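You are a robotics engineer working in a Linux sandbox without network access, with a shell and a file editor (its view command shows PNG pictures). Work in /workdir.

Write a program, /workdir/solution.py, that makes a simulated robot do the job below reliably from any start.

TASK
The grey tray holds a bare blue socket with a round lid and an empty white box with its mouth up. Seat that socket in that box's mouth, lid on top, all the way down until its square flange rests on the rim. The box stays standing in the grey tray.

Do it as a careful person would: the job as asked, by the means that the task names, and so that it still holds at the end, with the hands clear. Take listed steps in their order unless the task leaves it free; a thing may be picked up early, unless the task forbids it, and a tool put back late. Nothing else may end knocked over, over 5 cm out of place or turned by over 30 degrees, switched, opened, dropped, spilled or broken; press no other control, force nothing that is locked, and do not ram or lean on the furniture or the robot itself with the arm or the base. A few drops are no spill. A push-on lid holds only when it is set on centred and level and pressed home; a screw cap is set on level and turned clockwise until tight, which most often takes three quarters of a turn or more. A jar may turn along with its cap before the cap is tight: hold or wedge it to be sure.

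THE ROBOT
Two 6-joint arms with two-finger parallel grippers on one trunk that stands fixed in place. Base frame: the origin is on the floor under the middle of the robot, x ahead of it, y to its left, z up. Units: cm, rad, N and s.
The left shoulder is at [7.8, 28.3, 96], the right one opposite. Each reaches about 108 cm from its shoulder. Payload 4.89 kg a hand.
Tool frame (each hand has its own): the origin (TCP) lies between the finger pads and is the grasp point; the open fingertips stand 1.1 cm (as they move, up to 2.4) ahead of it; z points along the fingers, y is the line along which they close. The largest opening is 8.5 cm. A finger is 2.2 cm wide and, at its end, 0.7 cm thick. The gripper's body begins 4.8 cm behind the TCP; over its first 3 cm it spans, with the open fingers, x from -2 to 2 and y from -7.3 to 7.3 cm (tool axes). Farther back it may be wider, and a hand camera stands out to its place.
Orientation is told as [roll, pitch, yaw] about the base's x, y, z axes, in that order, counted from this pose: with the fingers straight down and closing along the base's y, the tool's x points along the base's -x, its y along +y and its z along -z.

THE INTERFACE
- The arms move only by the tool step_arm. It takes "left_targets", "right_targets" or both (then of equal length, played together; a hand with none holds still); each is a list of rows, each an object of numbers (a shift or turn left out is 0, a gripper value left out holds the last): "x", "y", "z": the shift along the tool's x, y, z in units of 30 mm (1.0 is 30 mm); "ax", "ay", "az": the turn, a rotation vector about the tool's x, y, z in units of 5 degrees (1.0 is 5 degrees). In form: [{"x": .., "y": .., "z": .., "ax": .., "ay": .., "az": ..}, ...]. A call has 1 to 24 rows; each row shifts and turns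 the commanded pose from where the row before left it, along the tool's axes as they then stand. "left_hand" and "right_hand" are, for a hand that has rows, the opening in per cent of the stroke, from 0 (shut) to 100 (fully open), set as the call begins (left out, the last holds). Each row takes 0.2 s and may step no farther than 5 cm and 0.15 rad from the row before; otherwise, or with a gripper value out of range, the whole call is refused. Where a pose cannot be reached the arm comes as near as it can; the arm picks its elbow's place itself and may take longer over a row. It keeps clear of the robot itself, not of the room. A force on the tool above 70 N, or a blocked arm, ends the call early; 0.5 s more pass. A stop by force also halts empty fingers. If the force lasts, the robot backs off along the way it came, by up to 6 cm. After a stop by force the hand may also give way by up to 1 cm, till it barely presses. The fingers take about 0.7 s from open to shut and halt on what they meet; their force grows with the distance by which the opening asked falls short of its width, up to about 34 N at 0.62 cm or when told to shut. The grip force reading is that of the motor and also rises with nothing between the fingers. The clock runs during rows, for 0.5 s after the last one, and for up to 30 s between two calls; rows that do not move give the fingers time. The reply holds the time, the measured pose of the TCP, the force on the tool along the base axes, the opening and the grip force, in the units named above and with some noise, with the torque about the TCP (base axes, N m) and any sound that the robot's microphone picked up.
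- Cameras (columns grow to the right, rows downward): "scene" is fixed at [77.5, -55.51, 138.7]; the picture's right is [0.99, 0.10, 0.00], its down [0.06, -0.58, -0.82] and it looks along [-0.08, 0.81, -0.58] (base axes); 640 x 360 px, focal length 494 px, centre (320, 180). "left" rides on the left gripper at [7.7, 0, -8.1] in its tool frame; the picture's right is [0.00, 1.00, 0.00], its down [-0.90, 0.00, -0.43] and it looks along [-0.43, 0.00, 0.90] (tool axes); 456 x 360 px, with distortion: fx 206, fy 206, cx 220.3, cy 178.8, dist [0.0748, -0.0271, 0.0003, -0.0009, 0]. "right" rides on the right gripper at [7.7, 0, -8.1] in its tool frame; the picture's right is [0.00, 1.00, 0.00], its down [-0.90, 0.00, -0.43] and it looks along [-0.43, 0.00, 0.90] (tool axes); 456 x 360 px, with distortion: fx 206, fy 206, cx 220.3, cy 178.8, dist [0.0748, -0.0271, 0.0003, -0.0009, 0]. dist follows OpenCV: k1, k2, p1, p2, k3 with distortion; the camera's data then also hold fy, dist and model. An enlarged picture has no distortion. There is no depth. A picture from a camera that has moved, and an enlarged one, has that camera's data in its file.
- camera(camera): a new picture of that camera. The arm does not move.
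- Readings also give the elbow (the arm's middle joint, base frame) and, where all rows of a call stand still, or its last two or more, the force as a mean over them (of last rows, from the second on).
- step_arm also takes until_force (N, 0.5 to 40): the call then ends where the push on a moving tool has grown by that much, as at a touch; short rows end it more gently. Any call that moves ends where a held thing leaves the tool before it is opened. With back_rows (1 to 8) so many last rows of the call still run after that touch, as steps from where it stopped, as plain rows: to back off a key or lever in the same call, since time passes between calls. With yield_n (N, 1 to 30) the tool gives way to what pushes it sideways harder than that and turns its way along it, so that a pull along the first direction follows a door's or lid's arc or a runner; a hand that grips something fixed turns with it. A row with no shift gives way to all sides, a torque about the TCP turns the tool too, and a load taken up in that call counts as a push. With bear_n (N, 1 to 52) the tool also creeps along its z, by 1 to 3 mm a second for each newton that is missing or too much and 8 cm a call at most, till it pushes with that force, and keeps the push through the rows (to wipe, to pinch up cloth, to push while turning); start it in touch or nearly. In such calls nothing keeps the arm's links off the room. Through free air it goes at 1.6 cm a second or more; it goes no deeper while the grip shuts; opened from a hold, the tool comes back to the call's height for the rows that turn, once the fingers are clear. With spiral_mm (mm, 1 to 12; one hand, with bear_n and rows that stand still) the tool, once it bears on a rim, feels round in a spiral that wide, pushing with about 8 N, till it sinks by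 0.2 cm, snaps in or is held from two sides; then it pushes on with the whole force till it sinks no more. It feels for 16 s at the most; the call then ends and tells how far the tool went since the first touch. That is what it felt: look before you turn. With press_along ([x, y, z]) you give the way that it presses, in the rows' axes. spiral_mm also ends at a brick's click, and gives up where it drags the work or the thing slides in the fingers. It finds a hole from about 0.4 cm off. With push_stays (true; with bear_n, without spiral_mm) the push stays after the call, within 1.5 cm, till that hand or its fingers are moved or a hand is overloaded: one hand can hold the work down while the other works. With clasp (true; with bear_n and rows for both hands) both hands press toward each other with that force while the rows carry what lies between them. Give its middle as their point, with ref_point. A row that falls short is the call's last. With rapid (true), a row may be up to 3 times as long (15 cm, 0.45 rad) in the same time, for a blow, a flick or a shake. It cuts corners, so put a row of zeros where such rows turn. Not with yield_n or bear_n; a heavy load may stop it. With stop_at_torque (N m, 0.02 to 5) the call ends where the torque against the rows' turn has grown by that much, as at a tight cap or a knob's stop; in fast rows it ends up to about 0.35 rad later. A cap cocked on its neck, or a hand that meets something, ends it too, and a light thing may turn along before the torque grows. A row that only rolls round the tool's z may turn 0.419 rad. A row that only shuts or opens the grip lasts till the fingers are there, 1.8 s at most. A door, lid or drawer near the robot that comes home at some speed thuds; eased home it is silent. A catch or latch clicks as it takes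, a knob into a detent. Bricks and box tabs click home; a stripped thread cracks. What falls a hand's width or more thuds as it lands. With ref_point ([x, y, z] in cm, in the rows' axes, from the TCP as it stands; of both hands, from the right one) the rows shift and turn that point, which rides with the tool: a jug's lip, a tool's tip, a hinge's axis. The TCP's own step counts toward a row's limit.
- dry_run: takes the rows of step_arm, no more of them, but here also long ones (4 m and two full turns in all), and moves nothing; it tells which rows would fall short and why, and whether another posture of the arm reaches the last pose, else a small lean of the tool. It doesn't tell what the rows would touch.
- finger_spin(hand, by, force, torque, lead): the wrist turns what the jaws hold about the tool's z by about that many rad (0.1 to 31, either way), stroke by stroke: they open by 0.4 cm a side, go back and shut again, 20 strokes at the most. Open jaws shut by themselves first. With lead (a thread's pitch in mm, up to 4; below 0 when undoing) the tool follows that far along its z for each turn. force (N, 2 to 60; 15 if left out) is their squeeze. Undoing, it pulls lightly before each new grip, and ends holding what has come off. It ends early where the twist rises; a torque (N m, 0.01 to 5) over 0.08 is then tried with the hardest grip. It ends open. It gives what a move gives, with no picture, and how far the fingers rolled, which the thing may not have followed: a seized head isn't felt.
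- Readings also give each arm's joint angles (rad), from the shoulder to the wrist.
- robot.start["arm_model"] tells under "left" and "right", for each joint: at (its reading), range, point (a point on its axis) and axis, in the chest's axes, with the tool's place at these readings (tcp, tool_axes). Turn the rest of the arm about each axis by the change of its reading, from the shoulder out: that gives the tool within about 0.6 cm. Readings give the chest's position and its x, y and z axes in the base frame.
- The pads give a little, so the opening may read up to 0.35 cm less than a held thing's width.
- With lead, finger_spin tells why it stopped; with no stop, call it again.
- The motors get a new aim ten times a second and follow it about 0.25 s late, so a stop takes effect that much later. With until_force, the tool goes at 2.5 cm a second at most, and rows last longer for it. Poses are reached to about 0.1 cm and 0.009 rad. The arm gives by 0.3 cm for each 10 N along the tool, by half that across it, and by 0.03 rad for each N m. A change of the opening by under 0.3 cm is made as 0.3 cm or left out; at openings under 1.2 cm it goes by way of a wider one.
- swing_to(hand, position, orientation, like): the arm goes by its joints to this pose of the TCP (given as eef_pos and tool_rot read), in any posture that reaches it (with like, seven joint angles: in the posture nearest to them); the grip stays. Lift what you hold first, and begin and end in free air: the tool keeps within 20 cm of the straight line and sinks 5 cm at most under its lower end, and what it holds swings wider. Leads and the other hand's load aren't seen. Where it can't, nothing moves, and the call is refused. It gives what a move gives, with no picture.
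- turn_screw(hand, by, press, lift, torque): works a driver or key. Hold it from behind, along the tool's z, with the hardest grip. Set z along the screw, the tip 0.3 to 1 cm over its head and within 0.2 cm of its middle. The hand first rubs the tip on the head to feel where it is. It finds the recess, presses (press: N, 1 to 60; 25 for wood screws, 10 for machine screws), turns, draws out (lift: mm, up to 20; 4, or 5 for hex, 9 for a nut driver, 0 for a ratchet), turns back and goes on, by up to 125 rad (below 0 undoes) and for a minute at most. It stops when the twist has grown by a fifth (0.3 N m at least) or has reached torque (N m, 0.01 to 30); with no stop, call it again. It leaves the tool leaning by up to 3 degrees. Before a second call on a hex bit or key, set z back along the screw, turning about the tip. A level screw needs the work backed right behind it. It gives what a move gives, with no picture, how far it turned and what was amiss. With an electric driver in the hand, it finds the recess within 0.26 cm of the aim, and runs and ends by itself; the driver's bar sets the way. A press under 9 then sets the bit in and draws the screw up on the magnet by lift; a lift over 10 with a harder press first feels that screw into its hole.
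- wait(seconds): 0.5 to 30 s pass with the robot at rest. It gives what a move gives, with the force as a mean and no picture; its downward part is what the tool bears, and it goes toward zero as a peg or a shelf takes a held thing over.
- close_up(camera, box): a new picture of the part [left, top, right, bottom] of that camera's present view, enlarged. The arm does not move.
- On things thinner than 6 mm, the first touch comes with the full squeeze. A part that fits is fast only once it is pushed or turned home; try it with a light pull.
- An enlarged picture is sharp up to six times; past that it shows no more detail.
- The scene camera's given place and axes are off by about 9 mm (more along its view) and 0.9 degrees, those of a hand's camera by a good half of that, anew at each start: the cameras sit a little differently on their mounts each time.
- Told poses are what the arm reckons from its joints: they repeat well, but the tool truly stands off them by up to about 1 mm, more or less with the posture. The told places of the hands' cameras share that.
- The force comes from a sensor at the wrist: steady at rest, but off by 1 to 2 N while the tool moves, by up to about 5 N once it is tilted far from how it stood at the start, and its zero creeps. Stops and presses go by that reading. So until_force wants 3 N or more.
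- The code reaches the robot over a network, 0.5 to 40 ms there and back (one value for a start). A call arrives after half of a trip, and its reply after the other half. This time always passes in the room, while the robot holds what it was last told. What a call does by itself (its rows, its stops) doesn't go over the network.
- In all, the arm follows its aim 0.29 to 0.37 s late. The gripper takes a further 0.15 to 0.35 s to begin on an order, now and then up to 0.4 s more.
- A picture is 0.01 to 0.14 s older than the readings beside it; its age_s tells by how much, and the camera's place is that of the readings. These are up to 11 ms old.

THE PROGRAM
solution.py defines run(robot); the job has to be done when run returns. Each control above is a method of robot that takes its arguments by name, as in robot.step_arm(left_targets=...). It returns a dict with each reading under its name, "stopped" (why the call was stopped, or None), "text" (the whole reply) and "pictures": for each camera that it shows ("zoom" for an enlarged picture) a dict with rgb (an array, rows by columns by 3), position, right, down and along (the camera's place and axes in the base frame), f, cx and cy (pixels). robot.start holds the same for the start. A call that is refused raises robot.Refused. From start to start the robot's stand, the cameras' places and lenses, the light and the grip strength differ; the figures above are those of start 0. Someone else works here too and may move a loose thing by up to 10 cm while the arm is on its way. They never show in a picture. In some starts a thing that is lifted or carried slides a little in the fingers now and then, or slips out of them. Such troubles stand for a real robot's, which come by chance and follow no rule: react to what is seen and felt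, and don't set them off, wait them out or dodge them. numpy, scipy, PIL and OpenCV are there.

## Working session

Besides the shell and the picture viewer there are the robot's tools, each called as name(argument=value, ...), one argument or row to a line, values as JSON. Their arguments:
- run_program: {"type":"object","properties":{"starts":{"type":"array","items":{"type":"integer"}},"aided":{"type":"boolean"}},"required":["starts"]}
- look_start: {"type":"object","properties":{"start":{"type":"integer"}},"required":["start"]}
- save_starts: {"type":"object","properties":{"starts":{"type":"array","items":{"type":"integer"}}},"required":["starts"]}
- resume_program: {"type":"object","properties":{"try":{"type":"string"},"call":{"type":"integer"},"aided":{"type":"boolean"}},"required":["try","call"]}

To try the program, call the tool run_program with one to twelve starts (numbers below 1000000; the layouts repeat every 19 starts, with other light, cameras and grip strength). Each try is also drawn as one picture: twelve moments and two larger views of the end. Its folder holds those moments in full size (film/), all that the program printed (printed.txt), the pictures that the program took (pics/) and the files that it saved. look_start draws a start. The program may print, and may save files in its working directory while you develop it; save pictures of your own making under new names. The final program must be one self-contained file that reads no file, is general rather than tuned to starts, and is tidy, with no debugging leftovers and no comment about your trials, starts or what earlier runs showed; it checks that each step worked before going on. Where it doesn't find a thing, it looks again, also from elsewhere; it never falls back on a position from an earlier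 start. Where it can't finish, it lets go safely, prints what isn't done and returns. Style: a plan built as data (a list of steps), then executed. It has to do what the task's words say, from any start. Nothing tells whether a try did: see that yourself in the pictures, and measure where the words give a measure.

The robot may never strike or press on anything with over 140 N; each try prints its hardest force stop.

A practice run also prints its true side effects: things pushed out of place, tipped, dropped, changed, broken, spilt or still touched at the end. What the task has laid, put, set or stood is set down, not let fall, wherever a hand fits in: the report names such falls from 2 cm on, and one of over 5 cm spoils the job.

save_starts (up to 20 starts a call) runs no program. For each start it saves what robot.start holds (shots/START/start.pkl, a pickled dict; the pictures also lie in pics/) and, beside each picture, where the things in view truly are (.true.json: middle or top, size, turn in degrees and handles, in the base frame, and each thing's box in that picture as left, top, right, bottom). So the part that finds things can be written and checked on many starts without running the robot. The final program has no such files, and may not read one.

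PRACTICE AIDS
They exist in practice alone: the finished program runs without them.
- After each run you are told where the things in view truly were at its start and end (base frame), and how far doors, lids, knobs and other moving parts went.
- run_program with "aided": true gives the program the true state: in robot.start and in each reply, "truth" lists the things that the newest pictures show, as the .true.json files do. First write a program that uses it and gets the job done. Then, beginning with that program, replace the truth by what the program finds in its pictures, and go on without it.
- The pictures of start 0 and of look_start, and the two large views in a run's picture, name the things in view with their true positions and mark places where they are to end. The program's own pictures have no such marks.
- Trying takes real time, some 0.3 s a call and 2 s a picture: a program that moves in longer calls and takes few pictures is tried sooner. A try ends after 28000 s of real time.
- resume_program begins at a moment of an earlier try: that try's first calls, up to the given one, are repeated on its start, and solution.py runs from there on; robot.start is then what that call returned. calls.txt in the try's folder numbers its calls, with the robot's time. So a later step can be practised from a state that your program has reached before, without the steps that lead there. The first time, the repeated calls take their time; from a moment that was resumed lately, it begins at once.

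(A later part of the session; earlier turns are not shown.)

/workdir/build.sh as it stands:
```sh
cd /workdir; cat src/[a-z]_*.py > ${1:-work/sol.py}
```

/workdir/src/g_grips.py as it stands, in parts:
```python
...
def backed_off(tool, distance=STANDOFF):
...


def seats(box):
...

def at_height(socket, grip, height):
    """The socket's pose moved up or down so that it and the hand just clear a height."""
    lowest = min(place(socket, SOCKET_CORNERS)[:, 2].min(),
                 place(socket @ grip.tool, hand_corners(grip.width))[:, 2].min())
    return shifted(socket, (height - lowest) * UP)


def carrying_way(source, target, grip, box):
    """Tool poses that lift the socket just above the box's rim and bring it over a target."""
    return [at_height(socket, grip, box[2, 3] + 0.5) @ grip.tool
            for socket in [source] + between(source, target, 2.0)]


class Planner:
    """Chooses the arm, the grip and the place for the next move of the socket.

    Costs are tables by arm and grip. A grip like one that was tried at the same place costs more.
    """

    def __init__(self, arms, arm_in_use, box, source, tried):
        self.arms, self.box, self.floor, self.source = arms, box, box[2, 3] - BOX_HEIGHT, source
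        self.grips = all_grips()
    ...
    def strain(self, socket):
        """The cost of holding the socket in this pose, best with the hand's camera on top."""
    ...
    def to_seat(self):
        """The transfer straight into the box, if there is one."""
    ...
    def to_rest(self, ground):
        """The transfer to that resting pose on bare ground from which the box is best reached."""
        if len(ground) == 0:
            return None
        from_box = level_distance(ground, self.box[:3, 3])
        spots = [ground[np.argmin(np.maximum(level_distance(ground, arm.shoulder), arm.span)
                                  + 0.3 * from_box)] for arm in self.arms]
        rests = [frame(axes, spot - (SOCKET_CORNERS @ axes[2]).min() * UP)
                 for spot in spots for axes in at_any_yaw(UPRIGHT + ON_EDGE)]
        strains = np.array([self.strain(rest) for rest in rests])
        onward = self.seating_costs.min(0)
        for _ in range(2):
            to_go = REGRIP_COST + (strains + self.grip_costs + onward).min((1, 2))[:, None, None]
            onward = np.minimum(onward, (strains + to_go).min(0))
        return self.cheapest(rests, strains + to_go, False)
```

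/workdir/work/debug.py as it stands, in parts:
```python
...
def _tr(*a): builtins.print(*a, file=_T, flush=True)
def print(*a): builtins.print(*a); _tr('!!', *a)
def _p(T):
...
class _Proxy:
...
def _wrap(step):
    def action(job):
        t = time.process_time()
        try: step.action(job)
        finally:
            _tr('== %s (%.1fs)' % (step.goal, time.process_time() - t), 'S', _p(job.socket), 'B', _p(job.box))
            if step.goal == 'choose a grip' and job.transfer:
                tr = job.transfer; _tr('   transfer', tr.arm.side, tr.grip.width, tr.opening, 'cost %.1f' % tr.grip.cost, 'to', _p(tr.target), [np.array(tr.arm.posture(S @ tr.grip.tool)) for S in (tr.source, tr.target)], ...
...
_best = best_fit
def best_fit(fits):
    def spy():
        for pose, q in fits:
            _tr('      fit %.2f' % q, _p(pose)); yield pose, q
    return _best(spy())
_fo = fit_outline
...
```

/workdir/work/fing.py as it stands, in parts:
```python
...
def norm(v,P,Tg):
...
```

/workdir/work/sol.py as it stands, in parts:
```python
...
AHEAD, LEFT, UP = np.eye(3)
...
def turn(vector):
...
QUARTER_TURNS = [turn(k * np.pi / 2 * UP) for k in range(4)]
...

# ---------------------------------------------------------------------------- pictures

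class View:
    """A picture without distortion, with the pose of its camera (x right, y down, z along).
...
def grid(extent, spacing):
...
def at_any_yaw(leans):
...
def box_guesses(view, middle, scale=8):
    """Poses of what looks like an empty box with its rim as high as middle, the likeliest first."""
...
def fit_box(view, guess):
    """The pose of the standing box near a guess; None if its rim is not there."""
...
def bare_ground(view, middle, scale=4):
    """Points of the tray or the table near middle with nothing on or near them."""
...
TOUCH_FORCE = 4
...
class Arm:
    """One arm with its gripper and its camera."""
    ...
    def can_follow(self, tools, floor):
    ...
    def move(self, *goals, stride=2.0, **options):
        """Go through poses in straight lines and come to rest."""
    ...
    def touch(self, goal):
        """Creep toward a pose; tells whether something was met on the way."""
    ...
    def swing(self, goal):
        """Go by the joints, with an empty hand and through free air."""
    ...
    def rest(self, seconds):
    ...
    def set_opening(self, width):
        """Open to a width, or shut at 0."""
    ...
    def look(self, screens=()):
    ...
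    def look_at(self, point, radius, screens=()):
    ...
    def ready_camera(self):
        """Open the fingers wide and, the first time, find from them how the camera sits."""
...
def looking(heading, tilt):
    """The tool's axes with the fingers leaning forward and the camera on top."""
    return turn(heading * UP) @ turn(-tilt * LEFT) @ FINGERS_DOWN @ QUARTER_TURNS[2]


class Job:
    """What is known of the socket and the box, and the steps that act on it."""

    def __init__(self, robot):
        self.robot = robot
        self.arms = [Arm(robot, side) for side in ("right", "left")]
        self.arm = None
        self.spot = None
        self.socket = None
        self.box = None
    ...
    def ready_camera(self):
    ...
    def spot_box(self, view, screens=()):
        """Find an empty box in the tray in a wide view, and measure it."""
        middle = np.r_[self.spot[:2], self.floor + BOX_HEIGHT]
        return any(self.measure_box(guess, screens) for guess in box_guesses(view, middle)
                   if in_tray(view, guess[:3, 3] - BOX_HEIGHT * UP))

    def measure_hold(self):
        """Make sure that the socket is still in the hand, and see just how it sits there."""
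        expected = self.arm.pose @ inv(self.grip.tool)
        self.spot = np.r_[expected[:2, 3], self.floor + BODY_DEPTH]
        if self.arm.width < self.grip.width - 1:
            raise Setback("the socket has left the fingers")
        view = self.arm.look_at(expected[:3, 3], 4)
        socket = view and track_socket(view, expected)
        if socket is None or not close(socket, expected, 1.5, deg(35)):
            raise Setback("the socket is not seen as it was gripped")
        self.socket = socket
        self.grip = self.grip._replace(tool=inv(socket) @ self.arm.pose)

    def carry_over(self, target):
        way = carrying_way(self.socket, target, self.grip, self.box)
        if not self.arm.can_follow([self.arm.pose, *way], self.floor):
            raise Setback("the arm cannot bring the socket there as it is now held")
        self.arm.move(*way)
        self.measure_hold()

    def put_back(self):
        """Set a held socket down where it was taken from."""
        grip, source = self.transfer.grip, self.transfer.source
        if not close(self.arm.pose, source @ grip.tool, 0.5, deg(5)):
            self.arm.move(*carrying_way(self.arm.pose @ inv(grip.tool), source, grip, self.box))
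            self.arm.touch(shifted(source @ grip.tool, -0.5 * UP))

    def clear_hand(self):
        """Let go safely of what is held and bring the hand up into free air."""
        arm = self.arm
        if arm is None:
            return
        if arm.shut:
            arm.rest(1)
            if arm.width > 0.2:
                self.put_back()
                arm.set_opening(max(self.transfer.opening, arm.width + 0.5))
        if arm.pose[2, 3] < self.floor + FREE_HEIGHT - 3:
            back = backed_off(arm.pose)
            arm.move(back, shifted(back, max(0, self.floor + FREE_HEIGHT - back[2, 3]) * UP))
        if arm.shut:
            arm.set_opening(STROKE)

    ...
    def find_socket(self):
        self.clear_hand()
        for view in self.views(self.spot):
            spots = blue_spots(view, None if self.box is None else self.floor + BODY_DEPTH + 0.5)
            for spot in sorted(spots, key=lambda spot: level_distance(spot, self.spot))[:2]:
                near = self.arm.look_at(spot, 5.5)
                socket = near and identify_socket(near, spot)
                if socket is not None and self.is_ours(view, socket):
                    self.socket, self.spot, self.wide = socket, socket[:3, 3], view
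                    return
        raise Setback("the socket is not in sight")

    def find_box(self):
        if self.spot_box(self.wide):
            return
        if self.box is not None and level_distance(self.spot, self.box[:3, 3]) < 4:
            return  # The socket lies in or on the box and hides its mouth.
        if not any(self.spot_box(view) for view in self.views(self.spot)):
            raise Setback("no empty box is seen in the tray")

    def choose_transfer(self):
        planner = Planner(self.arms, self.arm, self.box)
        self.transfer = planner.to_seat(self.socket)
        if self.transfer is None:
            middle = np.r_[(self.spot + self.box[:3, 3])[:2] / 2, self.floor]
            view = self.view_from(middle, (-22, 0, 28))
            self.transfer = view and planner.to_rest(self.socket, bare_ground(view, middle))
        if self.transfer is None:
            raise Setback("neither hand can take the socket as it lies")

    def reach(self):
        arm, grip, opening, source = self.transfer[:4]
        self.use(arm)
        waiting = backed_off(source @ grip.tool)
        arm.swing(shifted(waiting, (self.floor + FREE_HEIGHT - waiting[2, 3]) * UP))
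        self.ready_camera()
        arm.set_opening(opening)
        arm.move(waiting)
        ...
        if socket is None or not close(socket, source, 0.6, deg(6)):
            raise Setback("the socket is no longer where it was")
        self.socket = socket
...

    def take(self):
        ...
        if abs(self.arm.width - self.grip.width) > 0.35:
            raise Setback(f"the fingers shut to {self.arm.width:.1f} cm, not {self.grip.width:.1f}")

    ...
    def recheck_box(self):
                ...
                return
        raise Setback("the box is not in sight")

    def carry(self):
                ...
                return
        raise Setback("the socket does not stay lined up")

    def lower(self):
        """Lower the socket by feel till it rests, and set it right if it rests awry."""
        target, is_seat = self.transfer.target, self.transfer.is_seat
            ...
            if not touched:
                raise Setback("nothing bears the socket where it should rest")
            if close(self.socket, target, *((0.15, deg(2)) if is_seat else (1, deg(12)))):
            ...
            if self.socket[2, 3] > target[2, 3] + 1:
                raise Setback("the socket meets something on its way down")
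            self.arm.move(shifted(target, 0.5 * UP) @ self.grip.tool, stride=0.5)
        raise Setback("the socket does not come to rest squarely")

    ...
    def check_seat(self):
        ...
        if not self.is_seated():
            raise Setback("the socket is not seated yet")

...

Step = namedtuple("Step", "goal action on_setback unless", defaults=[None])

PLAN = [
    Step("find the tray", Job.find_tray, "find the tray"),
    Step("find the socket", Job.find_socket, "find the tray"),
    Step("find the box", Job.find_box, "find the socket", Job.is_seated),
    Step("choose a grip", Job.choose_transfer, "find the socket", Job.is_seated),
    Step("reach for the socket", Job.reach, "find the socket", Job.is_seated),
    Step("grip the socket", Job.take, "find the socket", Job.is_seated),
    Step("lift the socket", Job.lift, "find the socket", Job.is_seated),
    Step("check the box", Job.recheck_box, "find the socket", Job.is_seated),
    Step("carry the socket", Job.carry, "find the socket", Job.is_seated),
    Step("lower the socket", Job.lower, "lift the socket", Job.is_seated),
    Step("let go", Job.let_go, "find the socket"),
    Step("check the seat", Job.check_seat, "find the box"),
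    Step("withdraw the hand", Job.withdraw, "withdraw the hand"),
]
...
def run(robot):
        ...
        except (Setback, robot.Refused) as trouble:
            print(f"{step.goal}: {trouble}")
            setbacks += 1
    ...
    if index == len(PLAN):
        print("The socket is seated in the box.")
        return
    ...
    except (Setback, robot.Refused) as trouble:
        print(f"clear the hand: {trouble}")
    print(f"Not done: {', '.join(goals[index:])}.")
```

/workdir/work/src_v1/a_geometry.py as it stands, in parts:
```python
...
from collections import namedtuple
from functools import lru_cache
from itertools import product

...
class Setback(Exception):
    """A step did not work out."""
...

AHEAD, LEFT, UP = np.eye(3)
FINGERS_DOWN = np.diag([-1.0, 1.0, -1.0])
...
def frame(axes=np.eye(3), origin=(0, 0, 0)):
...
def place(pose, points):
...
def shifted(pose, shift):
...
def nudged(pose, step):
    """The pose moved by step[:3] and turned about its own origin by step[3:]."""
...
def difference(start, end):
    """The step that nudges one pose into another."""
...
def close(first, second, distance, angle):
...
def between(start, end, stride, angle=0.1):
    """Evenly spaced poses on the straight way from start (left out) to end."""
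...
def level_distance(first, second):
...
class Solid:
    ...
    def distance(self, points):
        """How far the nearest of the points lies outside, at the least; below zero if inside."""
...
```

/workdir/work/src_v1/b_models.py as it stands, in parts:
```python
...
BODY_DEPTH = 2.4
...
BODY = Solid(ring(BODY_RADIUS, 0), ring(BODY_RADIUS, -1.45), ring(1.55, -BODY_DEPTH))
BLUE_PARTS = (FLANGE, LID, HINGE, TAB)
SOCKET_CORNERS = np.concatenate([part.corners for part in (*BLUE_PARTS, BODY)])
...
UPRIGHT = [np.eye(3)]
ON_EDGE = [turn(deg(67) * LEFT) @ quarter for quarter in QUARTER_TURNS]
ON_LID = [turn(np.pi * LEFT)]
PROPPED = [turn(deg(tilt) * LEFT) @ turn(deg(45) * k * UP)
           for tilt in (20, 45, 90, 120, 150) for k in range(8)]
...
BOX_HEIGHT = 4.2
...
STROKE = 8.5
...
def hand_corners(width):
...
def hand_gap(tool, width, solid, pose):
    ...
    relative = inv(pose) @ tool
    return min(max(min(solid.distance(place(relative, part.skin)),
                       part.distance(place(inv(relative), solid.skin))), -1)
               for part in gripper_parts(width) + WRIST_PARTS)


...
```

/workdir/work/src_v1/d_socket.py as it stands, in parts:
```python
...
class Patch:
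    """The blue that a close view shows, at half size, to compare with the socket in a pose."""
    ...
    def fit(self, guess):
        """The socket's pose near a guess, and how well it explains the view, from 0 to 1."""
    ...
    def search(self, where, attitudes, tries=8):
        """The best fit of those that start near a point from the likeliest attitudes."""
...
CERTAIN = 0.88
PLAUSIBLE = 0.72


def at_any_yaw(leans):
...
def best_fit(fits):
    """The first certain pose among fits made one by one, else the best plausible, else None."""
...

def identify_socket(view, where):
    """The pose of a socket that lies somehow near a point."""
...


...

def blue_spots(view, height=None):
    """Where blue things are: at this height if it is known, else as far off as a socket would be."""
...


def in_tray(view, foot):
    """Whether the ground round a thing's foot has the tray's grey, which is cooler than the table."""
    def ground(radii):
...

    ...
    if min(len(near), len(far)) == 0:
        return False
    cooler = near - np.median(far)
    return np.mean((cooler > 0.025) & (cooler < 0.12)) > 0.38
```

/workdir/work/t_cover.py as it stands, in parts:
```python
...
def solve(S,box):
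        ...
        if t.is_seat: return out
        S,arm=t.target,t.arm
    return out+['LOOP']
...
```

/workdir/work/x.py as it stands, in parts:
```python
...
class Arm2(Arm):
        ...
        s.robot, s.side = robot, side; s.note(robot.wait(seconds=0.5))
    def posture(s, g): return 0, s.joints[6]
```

```bash
cd /workdir && python3 - <<'E'
s=open('src/g_grips.py').read()
s=s.replace('''                 for spot in spots for axes in at_any_yaw(UPRIGHT + ON_EDGE)]
        strains = np.array([self.strain(rest) for rest in rests])
''','''                 for spot in spots for axes in at_any_yaw(UPRIGHT + ON_EDGE + NEARLY_ON_EDGE)]
        strains = np.array([self.strain(rest) + 4 * (rest[2, 2] < 0.3) for rest in rests])
''')
open('src/g_grips.py','w').write(s)
s=open('src/b_models.py').read()
s=s.replace('''ON_LID = ''','''NEARLY_ON_EDGE = [turn(deg(82) * LEFT) @ quarter for quarter in QUARTER_TURNS]
ON_LID = ''')
open('src/b_models.py','w').write(s)
E
sed -i 's/        S,arm=t.target,t.arm/        S,arm=t.target,t.arm\n        if 0.1<S[2,2]<0.3:\n            ax=turn(-deg(15)*np.cross(UP,S[:3,2])\/norm(np.cross(UP,S[:3,2])))@S[:3,:3]; S=frame(ax,np.r_[S[:2,3],78.3-(SOCKET_CORNERS@ax[2]).min()])/' work/t_cover.py
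sh build.sh; (OMP_NUM_THREADS=1 python3 work/t_cover.py lid 20 0 -v > work/c1.txt &  OMP_NUM_THREADS=1 python3 work/t_cover.py edge 30 0 -v > work/c2.txt; wait); cat work/c1.txt | tail -21; cat work/c2.txt
```

```text
(93, 10.4) [ -5.8 -14.3] axis 49 hinge up -0.0 yaw 49 gap 9.2 ['r w3.5 49/56->-75/42 tilt82', 'r w4.4 116/19->-5/48 tilt0'] 1.1s
(98, 0.4) [-0.2 -5.8] axis 38 hinge up -0.0 yaw 38 gap 0.2 ['r w3.5 38/56->-75/42 tilt82', 'r w4.4 126/21->-10/48 tilt0'] 0.7s
(98, 5.4) [  0.8 -15. ] axis 157 hinge up -0.0 yaw 157 gap 9.3 ['r w3.5 -23/56->120/42 tilt82', 'r w4.4 -7/21->70/56 tilt0'] 0.8s
(93, 10.4) [-8.6 -2.6] axis 129 hinge up -0.0 yaw 129 gap 2.9 ['l w3.5 -51/56->-45/42 tilt82', 'l w4.4 135/11->-90/56 tilt0'] 0.7s
(98, 0.4) [ 1.4 -5.8] axis -117 hinge up -0.0 yaw -117 gap 0.1 ['r w3.5 63/56->-75/42 tilt82', 'r w4.4 126/21->-10/48 tilt0'] 0.7s
(98, 5.4) [ -3.9 -14.5] axis -72 hinge up -0.0 yaw -72 gap 9.0 ['l w3.5 -72/56->-45/42 tilt82', 'r w4.4 135/11->-0/56 tilt0'] 0.7s
(93, 10.4) [ -4.3 -12.7] axis 68 hinge up -0.0 yaw 68 gap 7.7 ['r w3.5 68/56->-75/42 tilt82', 'r w4.4 116/19->-5/48 tilt0'] 0.6s
(98, 0.4) [-2.7 -9.7] axis 80 hinge up -0.0 yaw 80 gap 4.5 ['r w3.5 80/56->-75/42 tilt82', 'r w4.4 126/21->-10/48 tilt0'] 0.6s
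(98, 5.4) [-2.1 -9.5] axis -51 hinge up -0.0 yaw -51 gap 3.7 ['l w3.5 -51/40->-105/58 tilt82', 'l w4.4 28/17->-75/56 tilt0'] 0.7s
(93, 10.4) [-4.9 -8.3] axis 34 hinge up -0.0 yaw 34 gap 3.3 ['r w3.5 34/40->-60/58 tilt82', 'r w4.4 131/19->-5/48 tilt0'] 0.8s
(98, 0.4) [-6.3 -4.4] axis 140 hinge up -0.0 yaw 140 gap 1.5 ['r w3.5 -40/56->120/42 tilt82', 'r w4.4 -13/17->75/56 tilt0'] 0.7s
(98, 5.4) [  1.5 -14. ] axis -94 hinge up -0.0 yaw -94 gap 8.8 ['r w3.5 -4/40->105/58 tilt82', 'r w5.5 -22/21->70/56 tilt0'] 1.0s
(93, 10.4) [-7.2 -7.3] axis -59 hinge up -0.0 yaw -59 gap 4.2 ['l w3.5 -59/56->-45/42 tilt82', 'l w4.4 135/11->-90/56 tilt0'] 1.1s
(98, 0.4) [ -6.2 -14.1] axis 107 hinge up -0.0 yaw 107 gap 9.0 ['l w3.5 -73/56->-60/42 tilt82', 'r w4.4 141/21->-10/48 tilt0'] 1.2s
(98, 5.4) [ -6.6 -13.5] axis -34 hinge up -0.0 yaw -34 gap 9.0 ['r w3.5 -34/56->120/42 tilt82', 'r w4.4 -7/21->70/56 tilt0'] 0.9s
(93, 10.4) [-5.4 -3.6] axis 29 hinge up -0.0 yaw 29 gap 0.6 ['r w3.5 29/40->120/58 tilt82', 'r w4.4 -13/17->75/56 tilt0'] 0.9s
(98, 0.4) [ 2.3 -8.8] axis -108 hinge up -0.0 yaw -108 gap 3.3 ['r w3.5 72/56->-75/42 tilt82', 'r w4.4 126/21->-10/48 tilt0'] 1.0s
(98, 5.4) [ 2.5 -6.5] axis -21 hinge up -0.0 yaw -21 gap 0.9 ['r w3.5 69/56->-75/42 tilt82', 'r w5.5 105/11->-0/56 tilt0'] 0.8s
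(93, 10.4) [-7.6 -2.6] axis 156 hinge up -0.0 yaw 156 gap 2.0 ['r w3.5 -24/56->120/42 tilt82', 'r w4.4 -13/17->75/56 tilt0'] 0.6s
(98, 0.4) [  2.6 -14.7] axis 154 hinge up -0.0 yaw 154 gap 9.1 ['r w3.5 -26/56->120/42 tilt82', 'r w4.4 -13/17->75/56 tilt0'] 0.9s
lid fail 0 of 20 [ 0  0 20]
(93, 10.4) [ -8.5 -14.7] axis 49 hinge up 0.9 yaw 49 gap 11.6 ['r w4.4 -73/24->65/56 tilt0'] 0.4s
(98, 0.4) [ 2.  -4.7] axis 113 hinge up -0.0 yaw 113 gap 0.0 ['FAIL'] 0.8s
(98, 5.4) [  1.3 -14.4] axis -179 hinge up 0.9 yaw -179 gap 9.4 ['r w4.4 1/19->-0/48 tilt0'] 0.0s
(93, 10.4) [ 1.4 -5.8] axis 83 hinge up 0.0 yaw 83 gap 1.2 ['r w5.2 83/53->90/53 tilt67', 'r w5.5 -54/14->80/56 tilt0'] 0.8s
(98, 0.4) [ -3.9 -14.5] axis -72 hinge up -0.9 yaw -72 gap 9.3 ['r w4.4 87/12->5/56 tilt0'] 0.0s
(98, 5.4) [-0.7 -8.4] axis 67 hinge up 0.0 yaw 67 gap 3.7 ['r w5.2 67/53->60/53 tilt67', 'r w5.5 -67/21->70/56 tilt0'] 0.7s
(93, 10.4) [-0.3 -6.1] axis -131 hinge up 0.9 yaw -131 gap 0.8 ['r w4.4 37/19->5/48 tilt0'] 0.0s
(98, 0.4) [-2.1 -9.5] axis -51 hinge up -0.0 yaw -51 gap 4.3 ['r w5.5 68/28->-75/56 tilt0', 'r w4.4 -25/48->-10/48 tilt0'] 0.7s
(98, 5.4) [ -1.5 -13.6] axis -98 hinge up -0.0 yaw -98 gap 8.2 ['r w5.5 60/21->10/48 tilt0'] 0.0s
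(93, 10.4) [-6.1 -0.1] axis 120 hinge up -0.0 yaw 120 gap 1.1 ['r w5.5 -7/21->70/56 tilt0'] 0.0s
(98, 0.4) [ -5.  -12.4] axis -159 hinge up 0.0 yaw -159 gap 7.8 ['r w5.5 57/14->-10/56 tilt0'] 0.0s
(98, 5.4) [ -6.2 -14.1] axis -18 hinge up 0.0 yaw -18 gap 9.6 ['r w5.2 -18/23->-15/23 tilt67', 'r w5.5 165/11->-0/56 tilt0'] 0.7s
(93, 10.4) [ -6.6 -13.5] axis -34 hinge up 0.0 yaw -34 gap 9.2 ['r w5.5 109/14->10/56 tilt0'] 0.0s
(98, 0.4) [ -0.9 -11.6] axis 29 hinge up 0.0 yaw 29 gap 6.1 ['r w5.2 29/23->45/23 tilt67', 'r w5.5 -99/14->80/56 tilt0'] 1.0s
(98, 5.4) [ -4.6 -13.2] axis 159 hinge up -0.0 yaw 159 gap 8.2 ['r w5.5 33/21->70/56 tilt0'] 0.1s
(93, 10.4) [-3.9 -4.5] axis -0 hinge up 0.0 yaw -0 gap 0.1 ['r w5.2 -0/23->-15/23 tilt67', 'r w5.5 165/11->-0/56 tilt0'] 1.1s
(98, 0.4) [-7.2  1.5] axis 165 hinge up -0.9 yaw 165 gap 1.9 ['r w4.4 31/17->75/56 tilt0'] 0.0s
(98, 5.4) [ -3.2 -11. ] axis 140 hinge up -0.0 yaw 140 gap 5.7 ['r w5.5 14/21->70/56 tilt0'] 0.0s
(93, 10.4) [  2.1 -10.5] axis 109 hinge up 0.0 yaw 109 gap 5.8 ['l w5.5 -71/51->-0/16 tilt0'] 0.0s
(98, 0.4) [  2.2 -14.3] axis 14 hinge up 0.9 yaw 14 gap 9.1 ['r w5.2 14/23->60/23 tilt67', 'r w4.4 -73/17->75/56 tilt0'] 0.8s
(98, 5.4) [ -1.6 -14.5] axis 84 hinge up -0.0 yaw 84 gap 10.0 ['r w5.5 -36/28->60/56 tilt0'] 0.0s
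(93, 10.4) [ 0.1 -6.3] axis 79 hinge up -0.0 yaw 79 gap 1.8 ['r w5.2 79/53->75/53 tilt67', 'r w5.5 -69/14->80/56 tilt0'] 0.8s
(98, 0.4) [-8.2 -0.7] axis 154 hinge up -0.9 yaw 154 gap 2.9 ['r w4.4 21/17->75/56 tilt0'] 0.0s
(98, 5.4) [ -5.9 -10.9] axis 22 hinge up -0.0 yaw 22 gap 6.3 ['r w5.2 22/13->45/13 tilt67', 'r w5.5 -82/21->70/56 tilt0'] 0.7s
(93, 10.4) [ -7.5 -10.1] axis 140 hinge up -0.9 yaw 140 gap 6.7 ['r w4.4 6/17->75/56 tilt0'] 0.0s
(98, 0.4) [ 2.5 -8.7] axis 46 hinge up -0.0 yaw 46 gap 3.3 ['r w5.2 46/53->45/53 tilt67', 'r w5.5 -99/14->80/56 tilt0'] 0.8s
(98, 5.4) [  1.2 -12.5] axis 19 hinge up -0.9 yaw 19 gap 7.3 ['r w5.2 19/23->45/23 tilt67', 'r w4.4 -88/17->75/56 tilt0'] 1.0s
(93, 10.4) [  1.9 -14.3] axis -34 hinge up 0.9 yaw -34 gap 9.2 ['r w5.2 -34/43->-45/43 tilt67', 'r w4.4 146/19->-5/48 tilt0'] 1.0s
(98, 0.4) [  1.  -14.8] axis 116 hinge up 0.0 yaw 116 gap 9.8 ['r w5.5 -10/21->70/56 tilt0'] 0.0s
(98, 5.4) [-8.1 -3.9] axis -49 hinge up -0.0 yaw -49 gap 2.8 ['r w5.2 -49/53->-45/53 tilt67', 'r w5.5 135/11->-0/56 tilt0'] 0.9s
edge fail 1 of 30 [ 0 17 13]
```

```bash
cd /workdir && cat > src/h_job.py <<'E'


# ---------------------------------------------------------------------------- the job

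# Places of the TCP from which to look at a point: so far beyond it, to its left and above it.
FAR_VIEWPOINTS = [(-14, 0, 17), (-20, 0, 24), (-14, -12, 20), (-14, 12, 20)]
NEAR_VIEWPOINT = (-10, 0, 12)
HIGH_VIEWPOINT = (-22, 0, 28)
FREE_HEIGHT = 14


def looking(heading):
    """The tool's axes with the fingers leaning forward and the camera on top."""
    return turn(heading * UP) @ turn(-deg(48) * LEFT) @ FINGERS_DOWN @ QUARTER_TURNS[2]


class Job:
    """What is known of the socket and the box, and the steps that act on it."""

    def __init__(self, robot):
        self.robot = robot
        self.arms = [Arm(robot, side) for side in ("right", "left")]
        self.lookouts = cycle([None, *self.arms])
        self.arm = None        # the arm in use
        self.spot = None       # about where the socket is
        self.wide_view = None  # the last wide view from a hand
        self.socket = None     # the socket's pose, as last measured
        self.box = None        # the box's pose, as last measured
        self.transfer = None   # the move of the socket that is under way
        self.grip = None       # how the socket sits in the hand, as last measured
        self.tried = []        # the tool poses of the grips so far

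    @property
    def floor(self):
        return self.spot[2] - BODY_DEPTH if self.box is None else self.box[2, 3] - BOX_HEIGHT

    def knows_box(self):
        return self.box is not None

    def is_seated(self):
        return self.knows_box() and any(close(self.socket, seat, 0.25, deg(4))
                                        for seat in seats(self.box))

    def is_lined_up(self, target):
        slack = (0.15, deg(2)) if self.transfer.is_seat else (0.8, deg(10))
        return close(self.socket, target, *slack)

    # Looking

    def use(self, arm):
        """Make room for an arm by parking the other."""
        for other in self.arms:
            if other is not arm:
                other.swing(other.parked)
        self.arm = arm

    def look_from(self, arm, pose):
        self.use(arm)
        arm.swing(pose)
        arm.ready_camera()
        self.wide_view = arm.look()
        return self.wide_view

    def views(self, point, viewpoints):
        """Wide views of a point from one viewpoint after another, by the hand that suits best."""
        headings = deg(range(-60, 61, 10))
        for offset in viewpoints:
            poses = np.array([frame(looking(heading), point + turn(heading * UP) @ offset)
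                              for heading in headings])
            costs = np.array([arm.strain(poses, self.floor) + np.abs(headings)
                              + 5 * (self.arm not in (None, arm))
                              + level_distance(point, arm.shoulder) / 10 for arm in self.arms])
            arm, pose = np.unravel_index(costs.argmin(), costs.shape)
            if np.isfinite(costs[arm, pose]):
                with suppress(self.robot.Refused):
                    yield self.look_from(self.arms[arm], poses[pose])

    def is_ours(self, view, socket):
        """Whether a socket is the bare one, which lies in the tray unless it has since fallen."""
        foot = np.r_[socket[:2, 3], place(socket, SOCKET_CORNERS)[:, 2].min()]
        if not self.knows_box():
            return tray_share(view, foot) > IN_TRAY
        return level_distance(foot, self.spot) < 20 and (
            foot[2] < self.floor + 1 or level_distance(foot, self.box[:3, 3]) < 7)

    def sightings(self):
        """Fits of the bare socket round the place where it is thought to be."""
        viewpoints = [NEAR_VIEWPOINT] * self.knows_box() + FAR_VIEWPOINTS
        for view in self.views(self.spot, viewpoints):
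            spots = blue_spots(view, self.floor + BODY_DEPTH if self.knows_box() else None)
            for spot in sorted(spots, key=lambda spot: level_distance(spot, self.spot))[:3]:
                near = self.arm.look_at(spot, 5.5)
                for socket, quality in fits_anywhere(near, spot) if near else ():
                    if self.is_ours(view, socket):
                        yield socket, quality

    def measure_box(self, guess, screens=()):
        view = self.arm.look_at(guess[:3, 3], 4, screens)
        box = view and fit_box(view, guess)
        if box is not None:
            self.box = box
        return box is not None

    def spot_box(self, view, screens=()):
        """Find an empty box in the tray in a wide view, and measure it."""
        middle = np.r_[self.spot[:2], self.floor + BOX_HEIGHT]
        return any(self.measure_box(guess, screens) for guess in box_guesses(view, middle)
                   if tray_share(view, guess[:3, 3] - BOX_HEIGHT * UP) > IN_TRAY)

    def measure_socket(self, expected):
        """Measure the socket closely; tells whether it is about where it was expected."""
        view = self.arm.look_at(expected[:3, 3], 4)
        socket = view and best_fit(fits_near(view, expected))
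        if socket is None or not close(socket, expected, 1.5, deg(35)):
            return False
        self.socket = socket
        return True

    def measure_hold(self):
        """Make sure that the socket is still in the hand, and see just how it sits there."""
        expected = self.arm.pose @ inv(self.grip.tool)
        if self.arm.width < self.grip.width - 1:
            raise Setback("the socket has left the fingers")
        if not self.measure_socket(expected):
            raise Setback("the socket is not seen as it was gripped")
        self.grip = self.grip._replace(tool=inv(self.socket) @ self.arm.pose)

    # Handling

    def carry_over(self, target):
        way = carrying_way(self.socket, target, self.grip, self.box)
        if not self.arm.can_follow([self.arm.pose, *way], self.floor):
            raise Setback("the arm cannot bring the socket there as it is now held")
        self.arm.move(*way)
        self.measure_hold()

    def put_back(self):
        """Set a held socket down where it was taken from."""
        grip, source = self.transfer.grip, self.transfer.source
        if not close(self.arm.pose, source @ grip.tool, 0.5, deg(5)):
            self.arm.move(*carrying_way(self.arm.pose @ inv(grip.tool), source, grip, self.box))
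            self.arm.touch(shifted(source @ grip.tool, -0.3 * UP))

    def clear_hand(self):
        """Let go safely of what is held and bring the hand up into free air."""
        arm = self.arm
        if self.transfer is None:
            return
        if arm.is_shut:
            arm.rest(1)
            if arm.width > 0.2:
                self.put_back()
                arm.set_opening(max(self.transfer.opening, arm.width + 0.5))
            self.spot = np.r_[arm.pose[:2, 3], self.floor + BODY_DEPTH]
        if arm.pose[2, 3] < self.floor + FREE_HEIGHT - 1:
            back = backed_off(arm.pose)
            arm.move(back, shifted(back, max(0, self.floor + FREE_HEIGHT - back[2, 3]) * UP))
        if arm.is_shut:
            arm.set_opening(STROKE)

    # The steps

    def find_tray(self):
        """Find about where a blue thing lies on the tray's grey, each time with another camera."""
        arm = next(self.lookouts)
        if arm is None:
            view = View(self.robot.camera(camera="scene")["pictures"]["scene"])
        else:
            inward = np.array([20, -0.7 * arm.parked[1, 3], 0])
            view = self.look_from(arm, frame(looking(0), arm.parked[:3, 3] + inward))
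        spots = blue_spots(view)
        shares = [tray_share(view, spot - (BODY_DEPTH + 1) * UP) for spot in spots]
        if max(shares, default=0) <= IN_TRAY:
            raise Setback("this camera shows no blue socket in a grey tray")
        self.spot = spots[np.argmax(shares)]

    def find_socket(self):
        self.clear_hand()
        socket = best_fit(self.sightings())
        if socket is None:
            raise Setback("the socket is not in sight")
        self.socket, self.spot = socket, socket[:3, 3]

    def find_box(self):
        if self.spot_box(self.wide_view):
            return
        if self.knows_box() and level_distance(self.spot, self.box[:3, 3]) < 4:
            return  # The socket lies in or on the box and hides its mouth.
        if not any(self.spot_box(view) for view in self.views(self.spot, FAR_VIEWPOINTS)):
            raise Setback("no empty box is seen in the tray")

    def choose_transfer(self):
        self.clear_hand()
        planner = Planner(self.arms, self.arm, self.box, self.socket, self.tried)
        transfer = planner.to_seat()
        if transfer is None:
            middle = np.r_[(self.spot + self.box[:3, 3])[:2] / 2, self.floor]
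            view = next(self.views(middle, [HIGH_VIEWPOINT] + FAR_VIEWPOINTS), None)
            transfer = view and planner.to_rest(bare_ground(view, middle))
        if transfer is None:
            raise Setback("neither hand can take the socket as it lies")
        self.transfer = transfer

    def approach(self):
        """Bring the open hand just short of its grip and look at the socket from there."""
        arm, grip, opening, source = self.transfer[:4]
        self.tried.append(source @ grip.tool)
        waiting = backed_off(source @ grip.tool)
        self.use(arm)
        arm.swing(shifted(waiting, max(0, self.floor + FREE_HEIGHT - waiting[2, 3]) * UP))
        if arm.mount is None:
            arm.ready_camera()
        arm.set_opening(opening)
        arm.move(waiting)
        if not self.measure_socket(source):
            raise Setback("the socket is no longer where it was")

    def reach(self):
        if not close(self.socket, self.transfer.source, 0.6, deg(6)):
            raise Setback("the socket does not lie as it first seemed to")
        self.transfer = self.transfer._replace(source=self.socket)
        tool = self.socket @ self.transfer.grip.tool
        self.arm.move(backed_off(tool))
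        self.arm.move(tool, stride=0.5, until_force=2 * TOUCH_FORCE)

    def take(self):
        self.grip = self.transfer.grip
        self.arm.set_opening(0)
        if abs(self.arm.width - self.grip.width) > 0.4:
            raise Setback(f"the fingers shut to {self.arm.width:.1f} cm, not {self.grip.width:.1f}")

    def lift(self):
        self.measure_hold()
        self.carry_over(self.socket)

    def recheck_box(self):
        """Measure the box again before the socket hides it, if need be from farther back."""
        if not self.transfer.is_seat:
            return
        target = self.transfer.target
        camera_side = (target @ self.grip.tool)[:3, 0] * (1, 1, 0)
        for angle in (None, 0, 60, -60):
            if angle is not None:
                aside = -8 * turn(deg(angle) * UP) @ camera_side / norm(camera_side)
                self.carry_over(shifted(target, aside))
            screens = [(part, self.socket) for part in (*BLUE_PARTS, BODY)]
            if self.measure_box(self.box, screens) or self.spot_box(self.arm.look(screens), screens):
                seat = min(seats(self.box), key=lambda seat: norm(difference(seat, target)[3:]))
                self.transfer = self.transfer._replace(target=seat)
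                return
        raise Setback("the box is not in sight")

    def carry(self):
        target = self.transfer.target
        for _ in range(4):
            self.carry_over(target)
            if self.is_lined_up(above_rim(target, self.grip, self.box)):
                return
        raise Setback("the socket does not stay lined up")

    def lower(self):
        """Lower the socket by feel till it rests, and set it right if it rests awry."""
        target = self.transfer.target
        for _ in range(4):
            touched = any(self.arm.touch(shifted(target, -depth * UP) @ self.grip.tool)
                          for depth in (0.2, 0.45, 0.7, 0.95))
            self.measure_hold()
            if not touched:
                raise Setback("nothing bears the socket where it should rest")
            if self.is_lined_up(target):
                return
            self.arm.move(shifted(self.arm.pose, 0.5 * UP))
            if self.socket[2, 3] > target[2, 3] + 1:
                raise Setback("the socket meets something on its way down")
            self.arm.move(shifted(target, 0.5 * UP) @ self.grip.tool, stride=0.5)
        raise Setback("the socket does not come to rest squarely")

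    def let_go(self):
        self.spot = self.socket[:3, 3]
        if self.arm.is_shut:
            self.arm.set_opening(self.grip.width + 1)
        self.clear_hand()

    def check_seat(self):
        self.find_socket()
        if not self.is_seated():
            raise Setback("the socket is not seated yet")

    def withdraw(self):
        self.arm.swing(self.arm.parked)


# ---------------------------------------------------------------------------- the plan

# A step is left out if its "unless" holds; after a setback the plan goes on at "on_setback".
Step = namedtuple("Step", "goal action on_setback unless", defaults=[None])

PLAN = [
    Step("find the tray", Job.find_tray, "find the tray", Job.knows_box),
    Step("find the socket", Job.find_socket, "find the tray"),
    Step("find the box", Job.find_box, "find the socket", Job.is_seated),
    Step("choose a grip", Job.choose_transfer, "find the socket", Job.is_seated),
    Step("approach the socket", Job.approach, "find the socket", Job.is_seated),
    Step("reach round the socket", Job.reach, "choose a grip", Job.is_seated),
    Step("grip the socket", Job.take, "find the socket", Job.is_seated),
    Step("lift the socket", Job.lift, "find the socket", Job.is_seated),
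    Step("check the box", Job.recheck_box, "find the socket", Job.is_seated),
    Step("carry the socket", Job.carry, "find the socket", Job.is_seated),
    Step("lower the socket", Job.lower, "lift the socket", Job.is_seated),
    Step("let go", Job.let_go, "find the socket"),
    Step("check the seat", Job.check_seat, "find the box"),
    Step("withdraw the hand", Job.withdraw, "withdraw the hand"),
]
MOST_SETBACKS = 20


def run(robot):
    job = Job(robot)
    goals = [step.goal for step in PLAN]
    index = setbacks = 0
    while index < len(PLAN):
        step = PLAN[index]
        try:
            if not (step.unless and step.unless(job)):
                step.action(job)
            index += 1
        except (Setback, robot.Refused) as trouble:
            print(f"{step.goal}: {trouble}")
            setbacks += 1
            if setbacks > MOST_SETBACKS:
                give_up(job, goals[index:])
                return
            index = goals.index(step.on_setback)
    print("The socket is seated in the box.")


def give_up(job, goals):
    try:
        job.clear_hand()
    except (Setback, job.robot.Refused) as trouble:
        print(f"clear the hand: {trouble}")
    print(f"Not done: {', '.join(goals)}.")
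E
python3 - <<'E'
s=open('src/a_geometry.py').read()
s=s.replace("from functools import lru_cache\nfrom itertools import product","from contextlib import suppress\nfrom functools import lru_cache\nfrom itertools import cycle, product")
s=s.replace("AHEAD, LEFT, UP = np.eye(3)","LEFT, UP = np.eye(3)[1:]")
open('src/a_geometry.py','w').write(s)
s=open('src/g_grips.py').read()
a=s.index("def at_height"); b=s.index("class Planner")
s=s[:a]+'''def above_rim(socket, grip, box):
    """The socket's pose moved up or down so that it and the hand just clear the box's rim."""
    lowest = min(place(socket, SOCKET_CORNERS)[:, 2].min(),
                 place(socket @ grip.tool, hand_corners(grip.width))[:, 2].min())
    return shifted(socket, (box[2, 3] + 0.5 - lowest) * UP)


def carrying_way(source, target, grip, box):
    """Tool poses that lift the socket and bring it over a target."""
    return [above_rim(socket, grip, box) @ grip.tool
            for socket in [source] + between(source, target, 2.0)]


'''+s[b:]
open('src/g_grips.py','w').write(s)
s=open('src/d_socket.py').read()
a=s.index("def identify_socket"); b=s.index("def blue_spots")
s=s[:a]+'''def fits_anywhere(view, where):
    """Fits of a socket that lies somehow near a point, from the likeliest ways of resting on."""
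    patch = Patch(view)
    for leans in (UPRIGHT, ON_EDGE + ON_LID, PROPPED):
        yield patch.search(where, at_any_yaw(leans))


def fits_near(view, guess):
    """Fits of the socket where it is expected, and where it may have slid to from there."""
    patch = Patch(view)
    yield patch.fit(guess)
    yield patch.search(guess[:3, 3], [turn(slip) @ guess[:3, :3] for slip in grid(0.4, 0.2)])


'''+s[b:]
s=s.replace('''def in_tray(view, foot):
    """Whether the ground round a thing's foot has the tray's grey, which is cooler than the table."""''','''def tray_share(view, foot):
    """How much of the ground round a thing's foot has the tray's grey, cooler than the table."""''')
s=s.replace("        return False\n    cooler","        return 0\n    cooler").replace("(cooler < 0.12)) > 0.38","(cooler < 0.12))")
s=s.replace("PLAUSIBLE = 0.72\n","PLAUSIBLE = 0.72\nIN_TRAY = 0.38\n")
open('src/d_socket.py','w').write(s)
s=open('src/b_models.py').read()
s=s.replace('''    return min(max(min(solid.distance(place(relative, part.skin)),
                       part.distance(place(inv(relative), solid.skin))), -1)
''','''    return min(min(solid.distance(place(relative, part.skin)),
                   part.distance(place(inv(relative), solid.skin)))
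''')
open('src/b_models.py','w').write(s)
E
cat > work/inject.py <<'E'


# ======== development only: one deliberate drop, to practise the recovery
_lift = Job.lift
def _drop(job):
    _lift(job)
    if getattr(job, 'dropped', 0): return
    job.dropped = 1
    rng = np.random.default_rng(int(job.robot.start['left_eef_pos'][0] * 100))
    f = rng.choice([rng.uniform(0, 0.6), rng.uniform(0.6, 1.0)], p=[0.65, 0.35])
    S = nudged(job.socket, f * difference(job.socket, job.transfer.target))
    for _ in range(50):
        a = rng.uniform(-np.pi, np.pi); tilt = deg(rng.uniform(15, 50))
        T = nudged(S, np.r_[rng.uniform(-1.5, 1), 0, 0, tilt * np.cos(a), tilt * np.sin(a), 0])
        if job.arm.can_follow([job.arm.pose] + carrying_way(job.socket, T, job.grip, job.box), job.floor): break
    job.arm.move(*carrying_way(job.socket, T, job.grip, job.box))
    job.arm.set_opening(7); job.arm.set_opening(0)
    raise Setback('(dropped on purpose)')
PLAN = [s._replace(action=_drop) if s.goal == 'lift the socket' else s for s in PLAN]
E
cat > work/sumr.py <<'E'
import sys,glob,re
for d in sorted(sum([glob.glob('runs/%s*'%(p if '_' in p else p+'_start')) for p in sys.argv[1:]],[]),key=lambda s:(s[:8],int(s.split('start')[1]))):
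    t=open(d+'/trace.txt').read()
    low=[float(x) for x in re.findall(r'best (\d\.\d\d)',t) if float(x)<0.88]
    tr=re.findall(r'== choose a grip.*?S (\[.*?\] yaw \S+ tilt \S+).*?\n   transfer (\w+ \S+ \S+ cost \S+) to (\[.*?\] yaw \S+ tilt \S+)',t)
    print(d[5:],'low',low)
    for x in tr[1:]: print('     %s | %s -> %s'%x)
E
python3 - <<'E'
s=open('/workdir/work/debug.py').read()
s=s.replace('''    def spy():
        for pose, q in fits:
            _tr('      fit %.2f' % q, _p(pose)); yield pose, q
    return _best(spy())''','''    qs = [0]
    def spy():
        for pose, q in fits:
            _tr('      fit %.2f' % q, _p(pose)); qs.append(q); yield pose, q
    r = _best(spy()); _tr('      best %.2f' % max(qs))
    return r''')
open('/workdir/work/debug.py','w').write(s)
E
sh dev.sh work/inject.py; python3 -c "import solution"; rm -f trace.txt
```

```text
(no output)
```

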